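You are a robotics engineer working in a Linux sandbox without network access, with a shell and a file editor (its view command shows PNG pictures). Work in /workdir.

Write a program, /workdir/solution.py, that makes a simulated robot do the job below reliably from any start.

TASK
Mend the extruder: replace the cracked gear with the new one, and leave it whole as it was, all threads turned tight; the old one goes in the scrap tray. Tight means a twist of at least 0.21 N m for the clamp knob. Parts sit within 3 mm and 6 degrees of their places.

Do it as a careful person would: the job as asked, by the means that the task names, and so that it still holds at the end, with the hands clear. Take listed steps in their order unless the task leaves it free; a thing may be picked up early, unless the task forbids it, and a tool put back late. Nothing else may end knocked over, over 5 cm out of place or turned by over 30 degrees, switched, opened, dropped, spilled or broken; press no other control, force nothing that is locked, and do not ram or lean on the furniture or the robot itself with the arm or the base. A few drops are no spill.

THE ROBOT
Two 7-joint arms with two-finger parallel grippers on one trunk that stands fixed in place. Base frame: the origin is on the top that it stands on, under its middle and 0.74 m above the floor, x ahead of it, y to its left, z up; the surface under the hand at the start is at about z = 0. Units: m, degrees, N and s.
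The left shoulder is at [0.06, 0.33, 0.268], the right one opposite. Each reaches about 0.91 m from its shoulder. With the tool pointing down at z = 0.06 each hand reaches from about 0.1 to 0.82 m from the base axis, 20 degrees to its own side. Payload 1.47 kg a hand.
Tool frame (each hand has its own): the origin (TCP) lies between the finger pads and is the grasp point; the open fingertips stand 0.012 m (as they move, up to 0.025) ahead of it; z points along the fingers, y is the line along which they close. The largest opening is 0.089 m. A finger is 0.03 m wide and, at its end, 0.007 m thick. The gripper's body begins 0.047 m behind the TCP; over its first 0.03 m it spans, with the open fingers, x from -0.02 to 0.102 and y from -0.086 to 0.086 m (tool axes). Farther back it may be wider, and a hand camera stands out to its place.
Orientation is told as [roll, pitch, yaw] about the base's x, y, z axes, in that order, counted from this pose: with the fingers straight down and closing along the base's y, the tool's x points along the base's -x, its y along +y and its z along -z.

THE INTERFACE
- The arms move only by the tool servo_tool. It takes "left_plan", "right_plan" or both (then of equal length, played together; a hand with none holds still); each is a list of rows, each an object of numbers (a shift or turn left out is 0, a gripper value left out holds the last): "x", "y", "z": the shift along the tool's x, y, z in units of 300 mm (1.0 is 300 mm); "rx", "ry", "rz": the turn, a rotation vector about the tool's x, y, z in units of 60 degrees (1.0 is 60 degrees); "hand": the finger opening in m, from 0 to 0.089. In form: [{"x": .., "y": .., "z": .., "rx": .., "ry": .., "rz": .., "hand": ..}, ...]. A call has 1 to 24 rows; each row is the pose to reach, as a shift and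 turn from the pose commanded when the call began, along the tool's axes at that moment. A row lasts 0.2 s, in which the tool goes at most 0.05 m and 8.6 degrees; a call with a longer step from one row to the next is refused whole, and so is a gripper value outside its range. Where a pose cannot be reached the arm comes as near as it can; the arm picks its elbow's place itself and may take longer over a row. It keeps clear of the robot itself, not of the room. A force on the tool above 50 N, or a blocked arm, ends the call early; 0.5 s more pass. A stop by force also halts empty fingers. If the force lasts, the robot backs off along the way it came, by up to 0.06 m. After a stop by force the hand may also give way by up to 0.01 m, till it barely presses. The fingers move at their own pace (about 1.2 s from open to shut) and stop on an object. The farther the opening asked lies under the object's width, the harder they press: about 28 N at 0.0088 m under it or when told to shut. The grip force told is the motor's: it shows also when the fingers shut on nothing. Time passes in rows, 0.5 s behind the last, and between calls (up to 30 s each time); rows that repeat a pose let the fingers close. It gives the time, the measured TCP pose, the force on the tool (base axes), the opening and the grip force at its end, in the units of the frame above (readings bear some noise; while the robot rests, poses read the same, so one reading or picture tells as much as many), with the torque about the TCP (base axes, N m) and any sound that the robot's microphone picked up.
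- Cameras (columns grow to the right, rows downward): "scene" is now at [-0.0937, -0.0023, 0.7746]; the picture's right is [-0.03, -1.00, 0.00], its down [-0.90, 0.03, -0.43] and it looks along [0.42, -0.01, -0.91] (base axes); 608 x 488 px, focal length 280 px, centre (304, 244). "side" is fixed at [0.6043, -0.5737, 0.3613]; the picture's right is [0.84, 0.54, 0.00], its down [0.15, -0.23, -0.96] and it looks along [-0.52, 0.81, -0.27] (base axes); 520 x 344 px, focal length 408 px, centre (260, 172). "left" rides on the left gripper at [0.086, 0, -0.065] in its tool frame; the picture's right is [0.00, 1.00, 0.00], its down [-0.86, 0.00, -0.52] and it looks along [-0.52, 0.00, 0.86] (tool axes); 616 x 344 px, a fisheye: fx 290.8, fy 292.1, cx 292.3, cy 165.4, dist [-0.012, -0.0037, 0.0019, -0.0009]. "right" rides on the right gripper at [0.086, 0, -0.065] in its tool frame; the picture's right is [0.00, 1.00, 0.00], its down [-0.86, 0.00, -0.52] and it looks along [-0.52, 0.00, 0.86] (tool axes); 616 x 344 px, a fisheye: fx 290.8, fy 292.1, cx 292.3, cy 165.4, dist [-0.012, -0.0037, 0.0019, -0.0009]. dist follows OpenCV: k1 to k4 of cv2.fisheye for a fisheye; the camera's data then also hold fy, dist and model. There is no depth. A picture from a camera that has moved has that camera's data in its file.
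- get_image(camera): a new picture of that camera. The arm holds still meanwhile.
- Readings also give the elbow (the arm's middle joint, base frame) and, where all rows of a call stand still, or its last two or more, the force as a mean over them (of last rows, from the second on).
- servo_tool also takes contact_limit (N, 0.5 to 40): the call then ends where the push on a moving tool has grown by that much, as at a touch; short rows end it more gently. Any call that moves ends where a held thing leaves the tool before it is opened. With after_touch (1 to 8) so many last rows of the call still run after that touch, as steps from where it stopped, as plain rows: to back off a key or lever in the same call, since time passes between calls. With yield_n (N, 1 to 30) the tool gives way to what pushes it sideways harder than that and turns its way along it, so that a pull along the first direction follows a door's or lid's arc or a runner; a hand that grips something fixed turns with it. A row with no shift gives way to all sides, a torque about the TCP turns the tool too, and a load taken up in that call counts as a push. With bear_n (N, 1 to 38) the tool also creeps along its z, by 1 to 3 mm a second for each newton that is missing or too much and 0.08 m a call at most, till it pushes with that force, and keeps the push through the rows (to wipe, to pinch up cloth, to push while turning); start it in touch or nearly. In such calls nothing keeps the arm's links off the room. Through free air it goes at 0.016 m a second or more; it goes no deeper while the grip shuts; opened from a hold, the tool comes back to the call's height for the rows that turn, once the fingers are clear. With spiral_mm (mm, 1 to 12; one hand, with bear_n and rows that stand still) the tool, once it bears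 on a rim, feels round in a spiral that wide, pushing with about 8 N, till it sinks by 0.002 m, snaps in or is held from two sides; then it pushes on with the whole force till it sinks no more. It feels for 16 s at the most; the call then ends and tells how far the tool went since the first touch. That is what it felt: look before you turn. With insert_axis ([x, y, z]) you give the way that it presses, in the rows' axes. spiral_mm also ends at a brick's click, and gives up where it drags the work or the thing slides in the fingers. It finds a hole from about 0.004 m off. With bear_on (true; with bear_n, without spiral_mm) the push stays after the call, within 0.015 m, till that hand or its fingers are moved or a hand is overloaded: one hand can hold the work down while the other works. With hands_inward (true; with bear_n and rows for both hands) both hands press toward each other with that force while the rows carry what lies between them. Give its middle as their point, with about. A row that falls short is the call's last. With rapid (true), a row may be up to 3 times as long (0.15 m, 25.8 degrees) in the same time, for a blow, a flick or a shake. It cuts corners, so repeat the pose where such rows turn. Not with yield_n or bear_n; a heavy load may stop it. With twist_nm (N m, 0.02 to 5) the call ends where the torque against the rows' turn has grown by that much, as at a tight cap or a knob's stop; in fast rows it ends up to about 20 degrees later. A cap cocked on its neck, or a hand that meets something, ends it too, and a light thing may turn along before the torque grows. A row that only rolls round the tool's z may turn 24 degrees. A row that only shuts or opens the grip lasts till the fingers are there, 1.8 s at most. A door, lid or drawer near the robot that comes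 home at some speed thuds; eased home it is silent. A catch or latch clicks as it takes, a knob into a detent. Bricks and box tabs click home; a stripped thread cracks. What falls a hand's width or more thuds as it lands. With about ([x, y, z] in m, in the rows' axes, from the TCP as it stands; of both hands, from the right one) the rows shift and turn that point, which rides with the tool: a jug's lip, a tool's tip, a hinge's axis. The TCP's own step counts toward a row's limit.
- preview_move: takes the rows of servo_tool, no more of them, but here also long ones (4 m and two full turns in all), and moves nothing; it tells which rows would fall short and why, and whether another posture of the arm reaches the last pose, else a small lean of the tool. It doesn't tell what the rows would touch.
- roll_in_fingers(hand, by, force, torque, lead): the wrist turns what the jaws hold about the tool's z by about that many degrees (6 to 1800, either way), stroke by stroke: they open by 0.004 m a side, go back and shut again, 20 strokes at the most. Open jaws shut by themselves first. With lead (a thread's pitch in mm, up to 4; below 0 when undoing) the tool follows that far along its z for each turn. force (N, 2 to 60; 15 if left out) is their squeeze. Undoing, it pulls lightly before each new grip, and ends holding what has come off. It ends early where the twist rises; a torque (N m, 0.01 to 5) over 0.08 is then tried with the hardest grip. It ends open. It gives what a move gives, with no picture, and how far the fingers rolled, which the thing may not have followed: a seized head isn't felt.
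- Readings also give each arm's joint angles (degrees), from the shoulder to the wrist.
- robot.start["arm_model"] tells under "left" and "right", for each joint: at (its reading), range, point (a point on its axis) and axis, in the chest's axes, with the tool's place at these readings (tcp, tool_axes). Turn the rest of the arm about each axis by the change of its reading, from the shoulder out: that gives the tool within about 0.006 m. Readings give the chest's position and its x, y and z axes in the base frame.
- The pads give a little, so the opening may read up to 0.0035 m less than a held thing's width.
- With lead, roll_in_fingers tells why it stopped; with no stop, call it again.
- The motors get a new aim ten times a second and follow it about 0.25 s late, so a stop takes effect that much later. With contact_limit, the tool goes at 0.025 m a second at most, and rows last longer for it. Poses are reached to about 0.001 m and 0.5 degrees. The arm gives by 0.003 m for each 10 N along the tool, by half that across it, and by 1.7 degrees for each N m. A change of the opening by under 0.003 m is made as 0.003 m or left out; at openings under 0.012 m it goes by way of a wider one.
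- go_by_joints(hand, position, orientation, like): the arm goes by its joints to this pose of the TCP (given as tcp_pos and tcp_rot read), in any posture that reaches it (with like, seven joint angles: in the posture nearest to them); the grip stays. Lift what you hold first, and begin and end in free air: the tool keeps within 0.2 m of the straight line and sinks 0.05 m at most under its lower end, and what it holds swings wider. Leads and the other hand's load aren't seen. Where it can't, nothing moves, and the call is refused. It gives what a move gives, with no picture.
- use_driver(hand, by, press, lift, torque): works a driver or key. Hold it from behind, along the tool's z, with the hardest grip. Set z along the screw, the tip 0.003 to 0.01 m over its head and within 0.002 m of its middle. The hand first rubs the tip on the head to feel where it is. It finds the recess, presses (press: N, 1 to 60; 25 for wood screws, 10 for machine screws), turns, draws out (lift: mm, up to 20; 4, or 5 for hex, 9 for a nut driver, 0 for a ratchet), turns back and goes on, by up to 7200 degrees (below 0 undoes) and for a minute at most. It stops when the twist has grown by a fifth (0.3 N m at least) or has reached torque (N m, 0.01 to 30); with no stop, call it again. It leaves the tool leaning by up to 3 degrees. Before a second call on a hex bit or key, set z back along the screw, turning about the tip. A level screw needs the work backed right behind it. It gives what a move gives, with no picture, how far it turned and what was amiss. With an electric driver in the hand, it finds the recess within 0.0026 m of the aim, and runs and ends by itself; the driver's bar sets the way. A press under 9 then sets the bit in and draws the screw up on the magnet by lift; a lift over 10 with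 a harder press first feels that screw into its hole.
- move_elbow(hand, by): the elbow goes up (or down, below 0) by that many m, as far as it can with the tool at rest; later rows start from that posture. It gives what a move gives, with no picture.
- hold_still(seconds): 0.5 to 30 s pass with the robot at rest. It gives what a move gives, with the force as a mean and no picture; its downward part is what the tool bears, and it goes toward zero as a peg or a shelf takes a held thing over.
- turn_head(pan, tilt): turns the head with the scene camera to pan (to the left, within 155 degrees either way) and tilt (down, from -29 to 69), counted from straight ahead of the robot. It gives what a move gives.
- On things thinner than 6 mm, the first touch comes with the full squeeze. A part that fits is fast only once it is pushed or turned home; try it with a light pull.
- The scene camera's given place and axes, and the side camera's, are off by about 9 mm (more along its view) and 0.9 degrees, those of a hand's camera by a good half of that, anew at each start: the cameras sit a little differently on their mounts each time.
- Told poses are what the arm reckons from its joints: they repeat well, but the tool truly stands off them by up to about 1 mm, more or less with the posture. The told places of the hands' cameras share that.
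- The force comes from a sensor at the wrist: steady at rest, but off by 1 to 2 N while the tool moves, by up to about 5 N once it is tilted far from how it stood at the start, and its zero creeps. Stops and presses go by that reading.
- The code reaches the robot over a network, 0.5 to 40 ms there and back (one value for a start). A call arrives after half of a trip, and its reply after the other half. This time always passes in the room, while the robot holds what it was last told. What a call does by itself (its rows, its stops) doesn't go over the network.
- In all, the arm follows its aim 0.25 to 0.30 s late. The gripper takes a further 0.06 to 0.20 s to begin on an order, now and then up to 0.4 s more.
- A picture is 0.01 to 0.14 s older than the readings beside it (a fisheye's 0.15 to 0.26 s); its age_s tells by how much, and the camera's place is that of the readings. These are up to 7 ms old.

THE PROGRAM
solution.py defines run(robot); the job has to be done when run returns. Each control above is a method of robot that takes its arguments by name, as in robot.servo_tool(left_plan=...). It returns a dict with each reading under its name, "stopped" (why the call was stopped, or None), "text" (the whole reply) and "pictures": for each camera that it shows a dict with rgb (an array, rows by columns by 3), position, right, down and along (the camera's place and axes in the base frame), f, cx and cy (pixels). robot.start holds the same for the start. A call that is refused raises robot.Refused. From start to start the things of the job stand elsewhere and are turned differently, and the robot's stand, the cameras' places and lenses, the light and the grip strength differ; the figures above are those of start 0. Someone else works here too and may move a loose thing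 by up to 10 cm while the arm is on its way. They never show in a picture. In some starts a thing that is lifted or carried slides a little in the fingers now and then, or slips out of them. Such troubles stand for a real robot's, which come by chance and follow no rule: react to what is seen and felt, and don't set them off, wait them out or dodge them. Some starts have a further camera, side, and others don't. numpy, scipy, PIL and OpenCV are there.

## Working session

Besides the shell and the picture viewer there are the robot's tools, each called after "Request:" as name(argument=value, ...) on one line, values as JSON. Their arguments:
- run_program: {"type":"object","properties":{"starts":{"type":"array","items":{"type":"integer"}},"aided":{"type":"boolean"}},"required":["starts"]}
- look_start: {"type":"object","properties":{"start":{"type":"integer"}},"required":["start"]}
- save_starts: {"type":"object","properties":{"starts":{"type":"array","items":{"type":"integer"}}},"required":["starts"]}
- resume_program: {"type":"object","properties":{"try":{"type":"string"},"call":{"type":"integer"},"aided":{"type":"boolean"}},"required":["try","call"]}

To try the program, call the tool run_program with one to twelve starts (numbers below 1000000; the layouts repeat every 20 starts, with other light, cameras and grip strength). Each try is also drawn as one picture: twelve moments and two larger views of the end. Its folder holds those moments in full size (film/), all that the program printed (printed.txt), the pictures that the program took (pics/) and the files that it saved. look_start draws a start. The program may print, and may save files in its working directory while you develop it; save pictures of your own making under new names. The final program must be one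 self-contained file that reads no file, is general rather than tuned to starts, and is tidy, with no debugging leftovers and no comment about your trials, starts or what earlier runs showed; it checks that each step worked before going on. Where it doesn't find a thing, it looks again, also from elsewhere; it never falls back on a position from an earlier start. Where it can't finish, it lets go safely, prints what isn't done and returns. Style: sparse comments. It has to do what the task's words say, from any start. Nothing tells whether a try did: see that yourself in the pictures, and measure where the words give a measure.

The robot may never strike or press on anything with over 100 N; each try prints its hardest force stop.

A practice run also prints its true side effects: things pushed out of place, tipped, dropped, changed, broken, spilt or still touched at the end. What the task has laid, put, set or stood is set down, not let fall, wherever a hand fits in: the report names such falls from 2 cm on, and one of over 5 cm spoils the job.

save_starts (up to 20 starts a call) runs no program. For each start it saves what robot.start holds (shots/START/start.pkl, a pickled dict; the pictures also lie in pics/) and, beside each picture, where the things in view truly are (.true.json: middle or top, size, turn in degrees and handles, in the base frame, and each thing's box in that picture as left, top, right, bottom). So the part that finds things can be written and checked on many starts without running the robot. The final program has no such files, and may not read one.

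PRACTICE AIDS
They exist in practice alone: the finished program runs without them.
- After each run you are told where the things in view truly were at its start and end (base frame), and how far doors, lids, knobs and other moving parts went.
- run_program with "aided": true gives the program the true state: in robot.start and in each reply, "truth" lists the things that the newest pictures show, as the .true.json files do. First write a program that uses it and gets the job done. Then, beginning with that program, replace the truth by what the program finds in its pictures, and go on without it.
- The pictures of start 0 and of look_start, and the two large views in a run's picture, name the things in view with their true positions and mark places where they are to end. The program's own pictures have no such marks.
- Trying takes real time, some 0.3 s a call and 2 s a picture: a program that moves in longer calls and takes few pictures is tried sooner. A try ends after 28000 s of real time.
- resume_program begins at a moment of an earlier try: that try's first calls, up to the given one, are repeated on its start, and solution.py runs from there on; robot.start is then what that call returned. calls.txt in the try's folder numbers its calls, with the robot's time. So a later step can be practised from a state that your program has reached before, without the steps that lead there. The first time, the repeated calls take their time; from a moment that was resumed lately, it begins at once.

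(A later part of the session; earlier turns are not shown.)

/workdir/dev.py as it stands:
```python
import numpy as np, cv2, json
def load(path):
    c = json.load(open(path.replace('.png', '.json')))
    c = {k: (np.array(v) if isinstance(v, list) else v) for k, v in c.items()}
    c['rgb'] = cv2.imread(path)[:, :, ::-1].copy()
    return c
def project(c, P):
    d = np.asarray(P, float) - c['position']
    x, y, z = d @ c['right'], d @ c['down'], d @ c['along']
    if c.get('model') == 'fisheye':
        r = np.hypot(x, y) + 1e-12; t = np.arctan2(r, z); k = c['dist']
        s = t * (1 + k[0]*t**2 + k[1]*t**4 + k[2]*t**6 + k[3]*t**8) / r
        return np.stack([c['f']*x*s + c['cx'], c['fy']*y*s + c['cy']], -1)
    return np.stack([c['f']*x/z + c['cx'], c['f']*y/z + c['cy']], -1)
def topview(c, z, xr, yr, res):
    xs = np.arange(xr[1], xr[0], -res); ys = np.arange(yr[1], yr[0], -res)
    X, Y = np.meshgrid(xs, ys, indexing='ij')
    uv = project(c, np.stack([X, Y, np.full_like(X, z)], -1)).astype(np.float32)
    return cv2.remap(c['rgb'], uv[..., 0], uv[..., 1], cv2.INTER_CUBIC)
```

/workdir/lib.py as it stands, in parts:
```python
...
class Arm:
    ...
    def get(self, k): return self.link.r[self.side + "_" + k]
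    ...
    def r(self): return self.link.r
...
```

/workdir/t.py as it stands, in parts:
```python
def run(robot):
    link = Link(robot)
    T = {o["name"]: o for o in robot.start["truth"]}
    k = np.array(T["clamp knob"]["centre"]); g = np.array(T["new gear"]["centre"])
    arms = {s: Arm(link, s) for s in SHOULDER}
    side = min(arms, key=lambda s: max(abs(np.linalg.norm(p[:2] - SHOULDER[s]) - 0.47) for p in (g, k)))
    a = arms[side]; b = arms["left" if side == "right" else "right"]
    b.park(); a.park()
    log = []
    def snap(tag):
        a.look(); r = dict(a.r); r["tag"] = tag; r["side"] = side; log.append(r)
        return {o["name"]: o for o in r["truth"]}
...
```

```bash
cd /workdir && cat > logs.py <<'E'
import pickle, glob, numpy as np, cv2
def logs(pat):
    for d in sorted(glob.glob('runs/'+pat), key=lambda s:(s.split('_')[0], int(s.split('start')[1]))):
        try: yield d.split('/')[-1], pickle.load(open(d+'/log.pkl','rb'))
        except FileNotFoundError: pass
def pic(r): return r['pictures'][r['side']]
def grid(ims, nc, path='v/a.png'):
    ims=list(ims)
    while len(ims)%nc: ims.append(ims[0]*0)
    cv2.imwrite(path, np.vstack([np.hstack(ims[i:i+nc]) for i in range(0,len(ims),nc)])[:,:,::-1])
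E
python - <<'E'
from logs import *
ims=[]
for n,L in logs('016_*'):
    p=pic(L[0]); print(n, L[0]['side'], [r['tag'] for r in L][5:10], p['rgb'].shape, {k:np.round(p[k],3).tolist() for k in ('f','fy','cx','cy','dist','age_s')}, np.median(p['rgb'].reshape(-1,3),0))
    ims.append(np.hstack([pic(L[i])['rgb'][100:290,210:385] for i in (3,7,10)]))
print(p.keys())
grid(ims,3)
E
```

```text
016_start1 left ['knob', 'near', 'near', 'near', 'held'] (344, 616, 3) {'f': 290.8, 'fy': 292.1, 'cx': 292.3, 'cy': 165.4, 'dist': [-0.012, -0.004, 0.002, -0.001], 'age_s': 0.168} [144. 123. 106.]
016_start2 left ['knob', 'near', 'near', 'near', 'held'] (344, 616, 3) {'f': 290.8, 'fy': 292.1, 'cx': 292.3, 'cy': 165.4, 'dist': [-0.012, -0.004, 0.002, -0.001], 'age_s': 0.237} [154. 129. 108.]
016_start3 left ['knob', 'near', 'near', 'near', 'held'] (344, 616, 3) {'f': 290.8, 'fy': 292.1, 'cx': 292.3, 'cy': 165.4, 'dist': [-0.012, -0.004, 0.002, -0.001], 'age_s': 0.185} [150. 136. 127.]
016_start4 right ['knob', 'near', 'near', 'near', 'held'] (344, 616, 3) {'f': 290.8, 'fy': 292.1, 'cx': 292.3, 'cy': 165.4, 'dist': [-0.012, -0.004, 0.002, -0.001], 'age_s': 0.226} [132. 116. 100.]
016_start5 left ['knob', 'near', 'near', 'near', 'held'] (344, 616, 3) {'f': 290.8, 'fy': 292.1, 'cx': 292.3, 'cy': 165.4, 'dist': [-0.012, -0.004, 0.002, -0.001], 'age_s': 0.193} [109. 114. 114.]
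016_start6 left ['knob', 'near', 'near', 'near', 'held'] (344, 616, 3) {'f': 290.8, 'fy': 292.1, 'cx': 292.3, 'cy': 165.4, 'dist': [-0.012, -0.004, 0.002, -0.001], 'age_s': 0.235} [120. 104.  89.]
016_start7 left ['knob', 'near', 'near', 'near', 'held'] (344, 616, 3) {'f': 290.8, 'fy': 292.1, 'cx': 292.3, 'cy': 165.4, 'dist': [-0.012, -0.004, 0.002, -0.001], 'age_s': 0.198} [122. 106.  95.]
016_start8 right ['knob', 'near', 'near', 'near', 'held'] (344, 616, 3) {'f': 290.8, 'fy': 292.1, 'cx': 292.3, 'cy': 165.4, 'dist': [-0.012, -0.004, 0.002, -0.001], 'age_s': 0.238} [155. 141. 124.]
016_start9 left ['knob', 'near', 'near', 'near', 'held'] (344, 616, 3) {'f': 290.8, 'fy': 292.1, 'cx': 292.3, 'cy': 165.4, 'dist': [-0.012, -0.004, 0.002, -0.001], 'age_s': 0.205} [125. 109.  94.]
016_start10 left ['knob', 'near', 'near', 'near', 'held'] (344, 616, 3) {'f': 290.8, 'fy': 292.1, 'cx': 292.3, 'cy': 165.4, 'dist': [-0.012, -0.004, 0.002, -0.001], 'age_s': 0.219} [129. 107.  91.]
016_start11 left ['knob', 'near', 'near', 'near', 'held'] (344, 616, 3) {'f': 290.8, 'fy': 292.1, 'cx': 292.3, 'cy': 165.4, 'dist': [-0.012, -0.004, 0.002, -0.001], 'age_s': 0.188} [155. 140. 123.]
016_start12 right ['knob', 'near', 'near', 'near', 'held'] (344, 616, 3) {'f': 290.8, 'fy': 292.1, 'cx': 292.3, 'cy': 165.4, 'dist': [-0.012, -0.004, 0.002, -0.001], 'age_s': 0.196} [161. 149. 137.]
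dict_keys(['position', 'right', 'down', 'along', 'f', 'cx', 'cy', 'fy', 'dist', 'model', 'age_s', 'rgb'])
```

View /workdir/v/a.png

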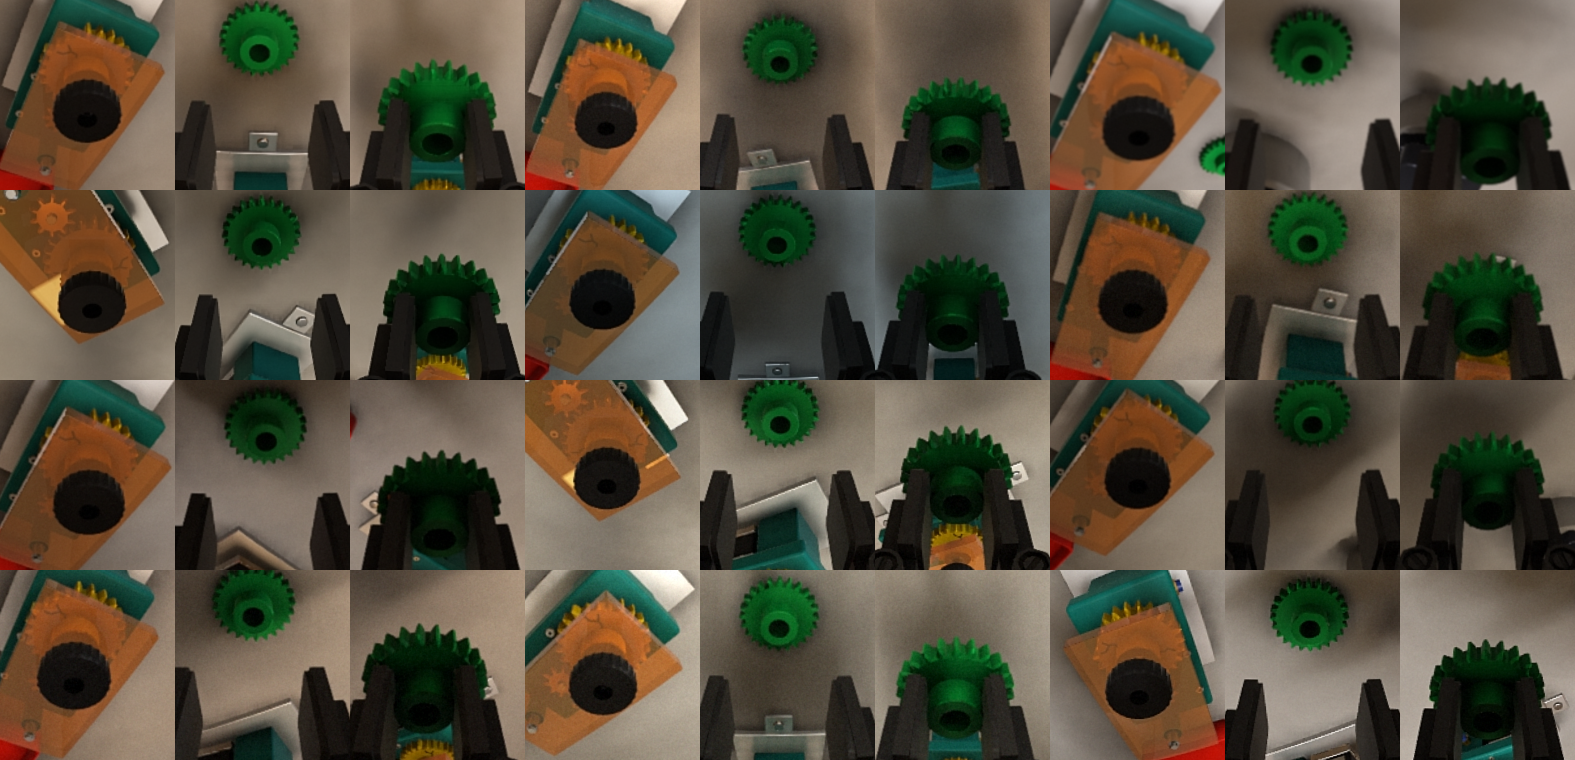

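```bash
cd /workdir && cat > vis.py <<'E'
import numpy as np, cv2
from scipy.optimize import least_squares
from scipy.spatial.transform import Rotation as Rot

def wrap(a, period=360.0):
    return (a + period / 2) % period - period / 2

class View:
    def __init__(self, picture, mount=np.zeros(7)):
        self.pic = picture
        self.rgb = np.asarray(picture["rgb"], np.float32)
        self.set_mount(mount)
    def set_mount(self, mount):
        c = self.pic
        axes = np.column_stack([c["right"], c["down"], c["along"]])
        self.origin = np.asarray(c["position"]) + axes @ mount[:3]
        self.axes = axes @ Rot.from_rotvec(mount[3:6]).as_matrix()
        self.f = np.array([c["f"], c.get("fy", c["f"])]) * (1 + mount[6])
        self.c = np.array([c["cx"], c["cy"]])
        self.k = c["dist"] if c.get("model") == "fisheye" else None
    def bend(self, t):
        return 1 + sum(k * t ** (2 * i + 2) for i, k in enumerate(self.k))
    def project(self, points):
        q = (np.asarray(points) - self.origin) @ self.axes
        if self.k is None:
            return self.c + self.f * q[..., :2] / q[..., 2:]
        r = np.linalg.norm(q[..., :2], axis=-1, keepdims=True) + 1e-12
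        t = np.arctan2(r, q[..., 2:])
        return self.c + self.f * q[..., :2] * t * self.bend(t) / r
    def rays(self, uv):
        m = (np.asarray(uv) - self.c) / self.f
        r = np.linalg.norm(m, axis=-1, keepdims=True) + 1e-12
        t = np.arctan(r) if self.k is None else r / self.bend(r / self.bend(r))
        return np.concatenate([m / r * np.sin(t), np.cos(t)], -1) @ self.axes.T
    def on_plane(self, uv, z):
        d = self.rays(uv)
        return self.origin + d * (z - self.origin[2]) / d[..., 2:]
    def edges(self, weights):
        s = cv2.GaussianBlur(self.rgb @ np.float32(weights), (0, 0), 0.8)
        gx, gy = cv2.Sobel(s, cv2.CV_32F, 1, 0), cv2.Sobel(s, cv2.CV_32F, 0, 1)
        v, u = np.nonzero(cv2.Canny(gx.astype(np.int16), gy.astype(np.int16), 14, 24, L2gradient=True))
        size = np.hypot(gx, gy)
        uv = np.column_stack([u, v]).astype(np.float32)
        n = np.column_stack([gx[v, u], gy[v, u]]) / size[v, u, None]
        a, b, c = (cv2.remap(size, (uv + k * n)[None], None, cv2.INTER_CUBIC)[0] for k in (-1, 0, 1))
        shift = np.clip(0.5 * (a - c) / np.minimum(a - 2 * b + c, -1e-3), -0.7, 0.7)
        return uv + n * shift[:, None], n, b / 8

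def disc(radius):
    return lambda q: np.linalg.norm(q, axis=-1) - radius

def gap(solids, centre, axes, origin, rays):
    o, d = (origin - centre) @ axes, rays @ axes
    out = np.inf
    for z0, z1, section in solids:
        z = np.linspace(z0, z1, 2 + int((z1 - z0) / 0.0012))[:, None, None]
        out = np.minimum(out, section(o[:2] + d[:, :2] * (z - o[2]) / d[:, 2:]).min(0))
    return out
E
cat > cal.py <<'E'
from vis import *
from logs import *
import sys,time
def dark_blob(view, guess):
    g = view.rgb.max(2); m = (cv2.GaussianBlur(g,(0,0),1.5) < 0.42*np.median(g)).astype(np.uint8)
    m = cv2.morphologyEx(m, cv2.MORPH_OPEN, cv2.getStructuringElement(2,(21,21)))
    n, lab, st, cen = cv2.connectedComponentsWithStats(m)
    uv = view.project(guess)
    i = 1+np.argmin(np.linalg.norm(cen[1:]-uv,axis=1)); return cen[i]
def calibrate(pics, k0, free_f=False, free_r=False, dbg=None):
    views=[View(p) for p in pics]
    cen=[dark_blob(v,k0) for v in views]
    sig=np.array([.004,.004,.008,.008,.008,.008,.01 if free_f else 1e-5])
    def unpack(x):
        for v in views: v.set_mount(x[:7]*sig)
        return np.array([k0[0]+x[7]*.001,k0[1]+x[8]*.001,0.099]), [(-0.007,0.007,disc(0.015+x[9]*.001))]
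    def r0(x):
        c,_=unpack(x); return np.r_[np.concatenate([v.project(c)-u for v,u in zip(views,cen)]),x[:7],x[9]]
    x=least_squares(r0,np.zeros(10)).x
    E=[v.edges([-.5,-.5,0]) for v in views]
    for gate in (4,2,1.2):
        c,s=unpack(x); sel=[]
        for v,(uv,n,b) in zip(views,E):
            near=np.linalg.norm(uv-v.project(c),axis=1)<60; uv,n,b=uv[near],n[near],b[near]
            g0,g1=(gap(s,c,np.eye(3),v.origin,v.rays(uv+d*n)) for d in (-.5,.5))
            px=np.linalg.norm(c-v.origin)/v.f[0]
            ok=(abs(g0+g1)/2<gate*(g0-g1))&(g0-g1>0.7*px)&(b>5)
            sel.append((uv[ok],(g0-g1)[ok]))
        def r1(x):
            c,s=unpack(x)
            return np.r_[np.concatenate([gap(s,c,np.eye(3),v.origin,v.rays(uv))/w for v,(uv,w) in zip(views,sel)])*.3,x[:7]*.3,x[9]*(0.1 if free_r else 100)]
        res=least_squares(r1,x,loss='soft_l1',f_scale=.15); x=res.x
    c,s=unpack(x)
    r=res.fun[:-8]/.3
    return x[:7]*sig,c,x[9],r,sel,views
if __name__=='__main__':
  for ff in (False,True):
    for n,L in logs('016_*'):
        k=np.array([o for o in L[0]['truth'] if o['name']=='clamp knob'][0]['centre'])
        t=time.time()
        m,c,dr,r,sel,views=calibrate([pic(r) for r in L[:6]],k,ff,True)
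        print(n,np.round(m[:3]*1000,1),np.round(np.degrees(m[3:6]),2),round(m[6]*100,2),'err',np.round((c-k)[:2]*1000,2),'dr %.2f'%dr,len(r),'rms %.2f'%r.std(),'%.1fs'%(time.time()-t))
E
python cal.py
```

```text
016_start1 [-2.3 16.5 16.2] [ 5.3   0.16 -0.09] -0.0 err [ 0.34 -0.67] dr -2.34 929 rms 0.49 0.6s
016_start2 [ 1.8 13.7  6.2] [ 6.42 -0.49 -0.19] -0.0 err [-0.48 -0.02] dr -2.36 673 rms 0.59 0.5s
016_start3 [-2.9 13.4 23.2] [6.58 0.38 0.11] -0.0 err [-0.27  0.57] dr -2.38 980 rms 0.53 0.5s
016_start4 [-1.4 10.9  8.2] [ 4.14 -0.96 -0.03] -0.0 err [1.13 0.74] dr -1.71 799 rms 0.56 0.6s
016_start5 [ -1.1 -12.4 -17.4] [-3.99  1.19  0.08] -0.0 err [0.79 0.2 ] dr 0.16 959 rms 0.56 0.5s
016_start6 [0.1 2.3 2.1] [ 0.84 -0.01 -0.03] -0.0 err [-0.34 -0.79] dr -1.21 779 rms 0.60 0.4s
016_start7 [-2.3 13.1 20.3] [5.81 0.23 0.14] -0.0 err [-0.55 -0.23] dr -2.37 821 rms 0.58 0.4s
016_start8 [  0.6   3.1 -10.1] [-0.78  0.05  0.05] -0.0 err [0.24 0.08] dr -0.47 833 rms 0.57 0.4s
016_start9 [-2.5  2.4 -9.7] [-1.1   0.08  0.12] -0.0 err [0.59 0.08] dr -0.90 816 rms 0.58 0.4s
016_start10 [ 1.9 13.2 16.5] [3.19 0.5  0.1 ] -0.0 err [0.03 0.11] dr -1.52 850 rms 0.52 0.5s
016_start11 [ 0.8 13.   9.1] [ 4.58  0.21 -0.01] -0.0 err [0.43 0.58] dr -1.61 899 rms 0.54 0.5s
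016_start12 [-0.4 11.4  8.4] [ 4.73 -0.52  0.02] -0.0 err [-0.44 -1.58] dr -1.65 828 rms 0.61 0.5s
016_start1 [-0.2 58.4 45.6] [25.28 -0.16 -0.65] 246.37 err [ 0.02 -0.38] dr -12.10 481 rms 0.67 0.9s
016_start2 [ 1.8 60.2 35.5] [24.89 -0.84 -0.3 ] 223.32 err [-0.34  0.12] dr -11.86 465 rms 0.73 0.8s
016_start3 [-0.5 61.5 32.1] [ 2.493e+01 -3.000e-02  1.000e-02] 234.36 err [-0.31  0.29] dr -11.34 585 rms 0.81 0.9s
016_start4 [-3.  -9.4 14.4] [-2.88 -0.62 -0.08] -17.75 err [1.39 0.96] dr 0.56 998 rms 0.59 0.5s
016_start5 [ -0.6 -12.3   8.6] [-4.47  1.27  0.06] -18.25 err [0.92 0.16] dr 0.84 1071 rms 0.56 0.4s
016_start6 [-0.1 -3.1 20.4] [-1.03  0.09  0.01] -17.69 err [-0.32 -0.97] dr 0.03 882 rms 0.59 0.4s
016_start7 [ 0.3 53.7 46.9] [24.26 -0.29 -0.04] 181.08 err [-0.72 -0.28] dr -11.40 376 rms 0.96 0.9s
016_start8 [ 0.8 -5.6 10. ] [-4.13  0.01  0.09] -19.5 err [0.2  0.29] dr 1.17 1053 rms 0.61 0.5s
016_start9 [-2.4 -4.2  7.6] [-3.63 -0.01  0.16] -16.59 err [ 0.69 -0.11] dr 0.38 966 rms 0.61 0.4s
016_start10 [ 0.8 58.1 39.1] [23.79 -0.2   1.3 ] 225.94 err [0.01 0.17] dr -11.64 423 rms 0.74 0.8s
016_start11 [ 0.9  9.9 12.8] [ 3.59  0.22 -0.02] -5.72 err [0.45 0.6 ] dr -1.18 904 rms 0.53 0.7s
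016_start12 [ 1.6 59.4 31.7] [23.87 -0.8  -0.73] 196.75 err [-0.04 -1.14] dr -11.26 324 rms 0.87 0.9s
```

```bash
cd /workdir && cat >> logs.py <<'E'
def crop(view, uv, half, s, pts=(), cols=((0,255,255),(255,0,255),(255,255,0)), gain=1.0):
    M=np.array([[s,0,-(uv[0]-half)*s],[0,s,-(uv[1]-half)*s]],float)
    im=cv2.warpAffine((255*(view.rgb/255)**(1/gain)).astype(np.uint8),M,(int(2*half*s),)*2,flags=cv2.INTER_CUBIC)
    for P,c in zip(pts,cols):
        for p in np.asarray(P).reshape(-1,2):
            q=M@[*p,1]; cv2.circle(im,(int(round(q[0])),int(round(q[1]))),1,c,-1)
    return im
def ring(c,r,z,n=60):
    a=np.linspace(0,2*np.pi,n,endpoint=False); return np.column_stack([c[0]+r*np.cos(a),c[1]+r*np.sin(a),np.full(n,z)])
E
python - <<'E'
from cal import *
n,L=next(logs('016_start6'))
k=np.array([o for o in L[0]['truth'] if o['name']=='clamp knob'][0]['centre']); print([o for o in L[0]['truth'] if o['name']=='clamp knob'])
m,c,dr,r,sel,views=calibrate([pic(r) for r in L[:6]],k,False,True)
grid([crop(v,v.project(c),50,5,[s[0],v.project(np.vstack([ring(c,.015+dr/1000,.092),ring(c,.015+dr/1000,.106)]))],gain=1.8) for v,s in zip(views,sel)],3)
E
```

```text
[{'name': 'clamp knob', 'centre': [0.22, -0.082, 0.099], 'size': [0.03, 0.03, 0.014], 'yaw': -90.0, 'tilt': 0, 'foot_top_z': [0.092, 0.106]}]
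```

View /workdir/v/a.png

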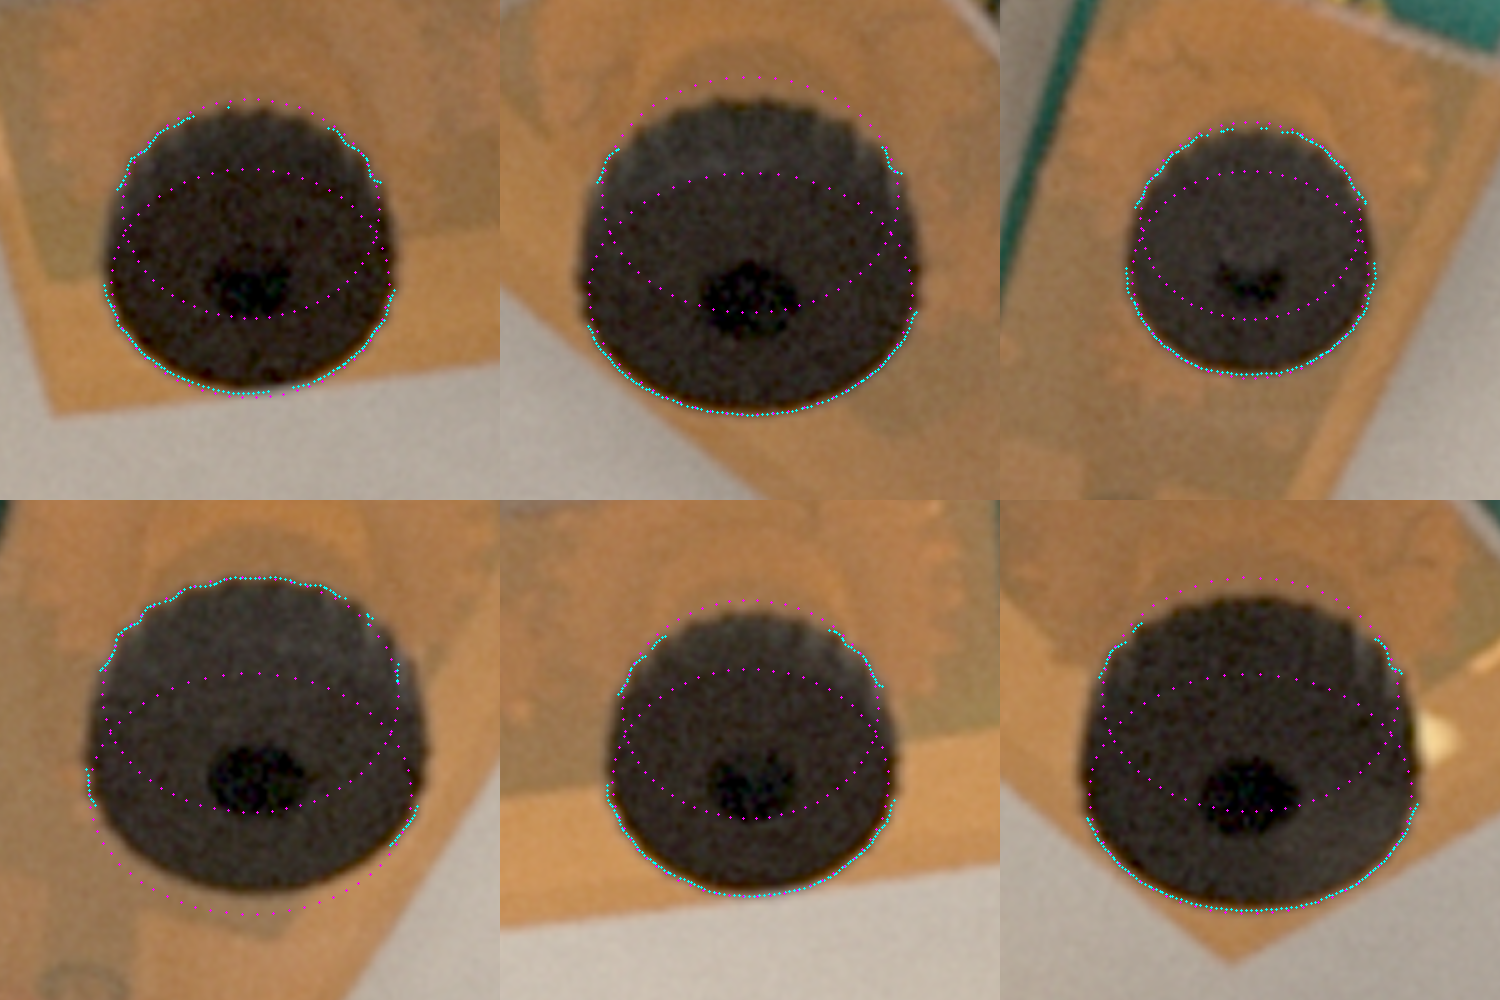

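```bash
cd /workdir && python - <<'E'
s=open('cal.py').read()
s=s.replace("[(-0.007,0.007,disc(0.015+x[9]*.001))]","[(-0.004+x[10]*.001,0.007,disc(0.015+x[9]*.001))]").replace("np.zeros(10)","np.zeros(11)").replace("x[:7],x[9]]","x[:7],x[9:]]").replace("x[9]*(0.1 if free_r else 100)","x[9:]*(0.1 if free_r else 100)").replace("res.fun[:-8]","res.fun[:-9]").replace("return x[:7]*sig,c,x[9]","return x[:7]*sig,c,x[9:]").replace("'dr %.2f'%dr","dr.round(2)")
open('cal.py','w').write(s)
s=open('vis.py').read()
s=s.replace("2 + int((z1 - z0) / 0.0012)","10")
open('vis.py','w').write(s)
E
python cal.py; python - <<'E'
from vis import *
from logs import *
from dev import load
import glob
ims=[]
for f in sorted(glob.glob('shots/*/pics/*side.png'))[:4]:
    import json
    t=json.load(open(f.replace('.png','.true.json')))['things']; k=[o for o in t if o['name']=='clamp knob']
    if k:
        v=View(load(f)); ims.append(crop(v,v.project(k[0]['centre']),35,5,gain=1.5))
for f in ('090','143','155','188'):
    v=View(load('runs/012_start0/pics/%s_side.png'%f)); ims.append(crop(v,v.project([.27,.018,.11] if f!='143' else [.38,-.082,.01]),35,5,gain=1.5))
grid(ims,4)
E
```

```text
016_start1 [-3.   9.8  9.8] [ 2.39  0.43 -0.3 ] 0.0 err [ 0.39 -0.62] [-1.34  4.45] 1317 rms 0.43 0.5s
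016_start2 [ 1.9  1.2 -6.4] [ 1.75 -0.45 -0.23] 0.0 err [-0.62 -0.2 ] [-0.82  3.72] 1090 rms 0.39 0.4s
016_start3 [-3.5  2.8 14.1] [2.13 0.55 0.11] 0.0 err [-0.3   0.61] [-1.07  3.95] 1374 rms 0.41 0.4s
016_start4 [-1.9  5.8  3.6] [ 1.99 -0.77  0.  ] 0.0 err [1.18 0.74] [-0.7   4.16] 1236 rms 0.49 0.4s
016_start5 [-0.9  7.1 -1.6] [ 1.87  1.16 -0.04] 0.0 err [0.69 0.24] [-0.7   3.85] 1264 rms 0.47 0.4s
016_start6 [0.5 7.1 7. ] [ 2.18 -0.17 -0.09] 0.0 err [-0.32 -0.76] [-0.87  3.81] 1158 rms 0.40 0.5s
016_start7 [-3.4  2.5 10.4] [1.37 0.63 0.1 ] 0.0 err [-0.48 -0.02] [-0.76  3.78] 1229 rms 0.54 0.5s
016_start8 [ 0.6 11.4 -0.9] [1.65 0.04 0.27] 0.0 err [0.23 0.07] [-0.5   4.11] 1178 rms 0.48 0.5s
016_start9 [-2.1 11.3 -1.1] [ 1.53 -0.01  0.2 ] 0.0 err [0.61 0.07] [-0.83  4.3 ] 1208 rms 0.48 0.4s
016_start10 [ 1.9  6.2 11. ] [ 0.16  0.54 -0.12] 0.0 err [0.07 0.05] [-0.63  3.64] 1282 rms 0.50 0.6s
016_start11 [0.4 6.9 4.6] [ 2.05  0.36 -0.32] 0.0 err [0.47 0.64] [-0.82  3.78] 1315 rms 0.44 0.5s
016_start12 [1.1 2.1 1.6] [ 1.09 -1.08  0.51] 0.0 err [-0.51 -1.62] [-0.62  3.54] 1219 rms 0.49 0.5s
016_start1 [-1.  52.6 -0.3] [16.53 -0.06 -0.13] 110.85 err [ 0.13 -0.49] [-7.83 11.  ] 1080 rms 0.60 1.0s
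016_start2 [  2.5  20.6 -19.2] [ 7.11 -0.69 -0.05] 29.96 err [-0.54 -0.17] [-3.14  6.95] 918 rms 0.68 1.7s
016_start3 [-3.2 18.4  0.3] [ 6.89  0.53 -0.01] 28.85 err [-0.3   0.59] [-3.03  7.06] 1266 rms 0.61 1.6s
016_start4 [-1.5 14.6 -4.8] [ 4.66 -0.79  0.05] 15.27 err [1.12 0.66] [-1.86  5.84] 1200 rms 0.49 0.7s
016_start5 [ -1.   54.5 -22.1] [1.555e+01 7.300e-01 1.000e-02] 105.96 err [0.51 0.33] [-6.83 11.  ] 1186 rms 0.59 1.5s
016_start6 [ 0.5 17.2 -1.2] [ 5.39 -0.18 -0.11] 16.76 err [-0.34 -0.76] [-2.19  5.61] 1085 rms 0.44 0.8s
016_start7 [-1.1 49.2  1.5] [16.41  0.1   0.05] 113.8 err [-0.68 -0.02] [-7.67 11.  ] 978 rms 0.57 0.9s
016_start8 [  1.3  49.1 -19.3] [13.3  -0.39  0.29] 79.51 err [0.52 0.18] [-5.66  9.98] 1041 rms 0.64 1.0s
016_start9 [ -1.7  44.7 -20.5] [11.63  0.05  0.17] 64.44 err [0.57 0.1 ] [-5.11 12.52] 1205 rms 0.61 0.8s
016_start10 [-16.2  43.7  -8.1] [ 11.63   8.17 -17.72] 80.24 err [0.22 0.15] [-5.67  9.1 ] 1223 rms 0.64 1.0s
016_start11 [-0.5 18.9 -7.2] [ 5.66  0.64 -0.85] 21.9 err [0.44 0.56] [-2.35  6.26] 1313 rms 0.44 1.0s
016_start12 [ 12.3  20.  -12. ] [ 6.19 -4.88  8.06] 29.24 err [-0.39 -1.49] [-2.8   6.26] 1170 rms 0.53 0.9s
```

View /workdir/v/a.png

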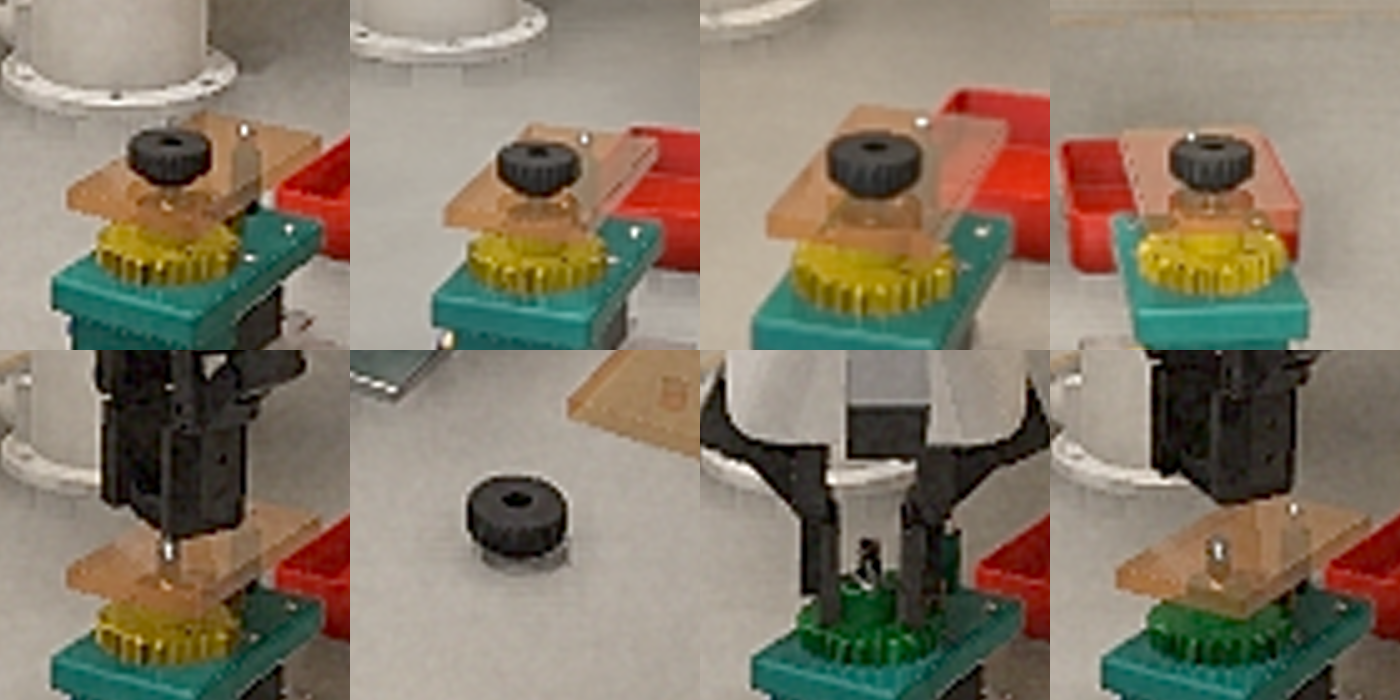

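```bash
cd /workdir && cat >> vis.py <<'E'

def box(a, b):
    return lambda q: np.maximum(abs(q[..., 0]) - a, abs(q[..., 1]) - b)

def turned(yaw, rx=0.0, ry=0.0):
    return Rot.from_euler("xyz", [rx, ry, yaw], degrees=True).as_matrix()

def pixels_off(view, solids, centre, axes, uv):
    return gap(solids, centre, axes, view.origin, view.rays(uv)) * view.f[0] / np.linalg.norm(centre - view.origin)

def match(view, edges, solids, centre, axes, gate):
    uv, n, b = edges
    reach = 0.07 * view.f[0] / np.linalg.norm(centre - view.origin) + gate
    near = np.linalg.norm(uv - view.project(centre), axis=1) < reach
    uv, n, b = uv[near], n[near], b[near]
    out, inn = (pixels_off(view, solids, centre, axes, uv + d * n) for d in (-0.5, 0.5))
    slope = out - inn
    ok = (abs(out + inn) / 2 < gate * slope) & (slope > 0.6) & (b > 3)
    return uv[ok], slope[ok]
E
cat > cal.py <<'E'
from vis import *
from logs import *
import sys,time
np.set_printoptions(suppress=True,linewidth=200)
def dark_blob(view, guess):
    g = view.rgb.max(2); m = (cv2.GaussianBlur(g,(0,0),1.5) < 0.42*np.median(g)).astype(np.uint8)
    m = cv2.morphologyEx(m, cv2.MORPH_OPEN, cv2.getStructuringElement(2,(21,21)))
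    n, lab, st, cen = cv2.connectedComponentsWithStats(m)
    uv = view.project(guess)
    i = 1+np.argmin(np.linalg.norm(cen[1:]-uv,axis=1)); return cen[i]
def calibrate(pics, k0, yaw, free_f=False, free_s=False):
    views=[View(p) for p in pics]
    cen=[dark_blob(v,k0) for v in views]
    sig=np.array([.004,.004,.008,.008,.008,.008,.02 if free_f else 1e-5])
    def scene(x):
        for v in views: v.set_mount(x[:7]*sig)
        c=np.array([k0[0]+x[7]*.001,k0[1]+x[8]*.001,0.0]); s=x[12:]*.001
        R=turned(yaw+x[9])
        r=0.0147+s[0]; zb=0.096+s[1]; ch=0.001+s[2]
        knob=[(zb-.1,0.006-ch,disc(r)),(0.006-ch,0.006,disc(r-ch))]
        guard=[(-.004,.004,box(.049+s[3],.026+s[4]))]
        return [(knob,c+[0,0,.1],np.eye(3)),(guard,c+R@[.021+x[10]*.001,0,.088+x[11]*.001],R)]
    def prior(x): return np.r_[x[:7],x[9]*.1,x[10:]*(0.3 if free_s else 100)]
    def r0(x):
        c=scene(x)[0][1]+[0,0,.001]; return np.r_[np.concatenate([v.project(c)-u for v,u in zip(views,cen)]),prior(x)]
    x=least_squares(r0,np.zeros(17)).x
    E=[(v.edges([-.5,-.5,0]),v.edges([1,0,-1])) for v in views]
    for gate in (5,3,1.5,1.2):
        S=scene(x)
        sel=[[match(v,e,*s,gate) for e,s in zip(ee,S)] for v,ee in zip(views,E)]
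        def parts(x):
            S=scene(x); return [[pixels_off(v,*s,uv)/w for s,(uv,w) in zip(S,ss)] for v,ss in zip(views,sel)]
        def r1(x): return np.r_[np.concatenate(sum(parts(x),[]))*.3,prior(x)*.3]
        res=least_squares(r1,x,loss='soft_l1',f_scale=.15,max_nfev=6); x=res.x
    return x[:7]*sig,scene(x),x,parts(x),sel,views
if __name__=='__main__':
  for ff in (False,True):
    for n,L in logs('016_*'):
        o=[o for o in L[0]['truth'] if o['name']=='clamp knob'][0]; k=np.array(o['centre'])
        t=time.time()
        m,S,x,r,sel,views=calibrate([pic(r) for r in L[:6]],k,-o['yaw'],ff,True)
        print(n[4:],np.round(m[:3]*1000,1),np.round(np.degrees(m[3:6]),2),round(m[6]*100,2),x[7:10].round(2),x[10:].round(1),[round(np.concatenate([q[i] for q in r]).std(),2) for i in (0,1)],'%.1fs'%(time.time()-t))
E
python cal.py | sed 's/np.float64//g'
```

```text
start1 [-19.8   2.1  10.9] [  0.37   6.48 -10.51] -0.0 [ 0.43 -0.49 12.45] [-0.2 -7.  -0.3 -5.7  6.8 -0.9 -0.5] [(0.44), (0.41)] 1.3s
start2 [  2.9  -3.  -10.5] [ 0.44 -0.7   0.47] -0.0 [-0.66 -0.2  -0.54] [ 0.1  0.5 -0.1  1.9 -0.9 -0.1 -0.1] [(0.4), (0.45)] 1.2s
start3 [-3.6 -2.6 11. ] [ 0.48  0.46 -0.02] 0.0 [-0.34  0.63 -0.11] [ 0.  -1.1 -0.2  0.5  0.6 -0.3 -0.3] [(0.44), (0.38)] 1.4s
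start4 [-2.3  2.1 -0.4] [ 0.73 -0.62  0.39] -0.0 [ 1.23  0.71 -0.16] [ 0.1  0.7  0.   2.4 -1.   0.  -0.3] [(0.47), (0.42)] 1.0s
start5 [-1.2  1.5 -7.2] [-0.03  1.17 -0.93] 0.0 [0.56 0.28 1.73] [ 0.2  0.9  0.2  1.8 -1.   0.5 -0.2] [(0.53), (0.46)] 1.0s
start6 [0.  3.1 2.6] [ 0.77  0.04 -0.16] -0.0 [-0.29 -0.76  1.05] [ 0.1  0.4 -0.1  1.8 -1.   0.1  0. ] [(0.44), (0.42)] 1.4s
start7 [-3.   0.1  8.5] [0.49 0.36 0.05] 0.0 [-0.49  0.08  0.19] [-0.3  1.  -0.3  2.3 -1.  -0.9 -0.7] [(0.56), (0.44)] 1.4s
start8 [ 2.5  7.9 -6. ] [ 0.44 -0.6   1.66] -0.0 [ 0.21  0.08 -1.69] [ 0.7 -0.   0.3  2.4 -1.   1.1  0.2] [(0.49), (0.53)] 1.4s
start9 [-1.7  5.5 -8.6] [-0.43 -0.19  0.6 ] -0.0 [ 0.63  0.08 -0.29] [ 0.4  0.4  0.2  2.1 -1.   0.8  0.4] [(0.48), (0.44)] 1.1s
start10 [ 2.   1.6 10.3] [-0.79  0.53 -0.17] 0.0 [0.13 0.01 0.76] [ 0.3 -3.   0.1 -1.5  2.5  0.2  0.1] [(0.51), (0.47)] 1.6s
start11 [-6.6  1.1  0.5] [ 0.28  2.82 -4.21] 0.0 [0.4  0.67 4.74] [ 0.3 -1.2  0.1  0.   0.6  0.4  0.2] [(0.47), (0.46)] 1.8s
start12 [17.   0.1  0.3] [ 0.1  -6.43  9.72] 0.0 [ -0.58  -1.59 -11.4 ] [ 0.1  0.2 -0.   1.4 -0.5 -0.1 -0.3] [(0.46), (0.42)] 1.4s
start1 [-19.7   2.3  11.3] [  0.39   6.45 -10.44] -0.62 [ 0.44 -0.49 12.37] [-0.3 -6.6 -0.3 -5.2  6.4 -0.8 -0.5] [(0.44), (0.41)] 1.5s
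start2 [ 1.7 -2.9 -7.5] [ 0.51 -0.34 -0.12] -2.1 [-0.66 -0.21  0.12] [ 0.1  0.6 -0.1  1.9 -1.  -0.  -0.1] [(0.4), (0.42)] 1.2s
start3 [-3.5 -2.6 10.7] [ 0.46  0.45 -0.02] 0.2 [-0.35  0.63 -0.11] [ 0.  -1.1 -0.2  0.5  0.6 -0.3 -0.3] [(0.44), (0.38)] 1.6s
start4 [-2.4  2.6  6.2] [ 1.   -0.62  0.3 ] -4.81 [ 1.32  0.75 -0.2 ] [ 0.5  0.6  0.   2.2 -1.   0.5  0. ] [(0.51), (0.43)] 1.3s
start5 [ 0.1  1.5 -7.3] [-0.05  0.75 -0.24] 0.1 [0.56 0.27 0.92] [ 0.2  0.9  0.2  1.8 -1.   0.5 -0.2] [(0.53), (0.46)] 1.2s
start6 [-0.2  2.9  2.5] [ 0.7   0.11 -0.29] -0.18 [-0.29 -0.76  1.19] [ 0.2  0.4 -0.1  1.9 -1.   0.2  0.1] [(0.44), (0.42)] 1.3s
start7 [-3.  -0.1  6.9] [0.41 0.37 0.02] 1.26 [-0.5   0.09  0.22] [-0.3  0.9 -0.3  2.2 -1.  -0.9 -0.8] [(0.56), (0.43)] 1.3s
start8 [ 1.   8.  -1.9] [ 0.52 -0.06  0.8 ] -2.87 [ 0.24  0.07 -0.71] [ 0.9  0.1  0.4  2.5 -1.   1.4  0.3] [(0.5), (0.54)] 1.3s
start9 [-1.4  5.4 -7.7] [-0.44 -0.29  0.78] -0.66 [ 0.63  0.08 -0.51] [ 0.4  0.4  0.2  2.1 -1.   0.8  0.4] [(0.48), (0.45)] 1.2s
start10 [2.1 2.2 8.9] [-0.72  0.48 -0.16] 0.97 [0.13 0.03 0.77] [ 0.2 -2.3  0.  -0.7  1.8  0.  -0. ] [(0.51), (0.46)] 1.6s
start11 [-6.4  1.  -0.2] [ 0.23  2.72 -4.08] 0.52 [0.4  0.67 4.58] [ 0.3 -1.3  0.1 -0.   0.7  0.4  0.3] [(0.47), (0.46)] 1.7s
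start12 [21.6  0.9  0.3] [ 0.09 -7.97 12.33] 0.47 [ -0.61  -1.55 -14.43] [ 0.1  0.  -0.1  1.3 -0.3 -0.2 -0.4] [(0.46), (0.41)] 1.7s
```

```bash
cd /workdir && python - <<'E'
from cal import *
n,L=next(logs('016_start2'))
o=[o for o in L[0]['truth'] if o['name']=='clamp knob'][0]; k=np.array(o['centre'])
m,S,x,r,sel,views=calibrate([pic(r) for r in L[:6]],k,90,False,True)
ims=[]
for v,ss,rr in zip(views,sel,r):
    uv=np.vstack([s[0] for s in ss]); e=np.concatenate(rr)
    ims.append(crop(v,v.project(S[1][1]),115,2.2,[uv[abs(e)<.3],uv[e>=.3],uv[e<=-.3]],gain=1.2))
grid(ims,3)
E
```

```text
(no output)
```

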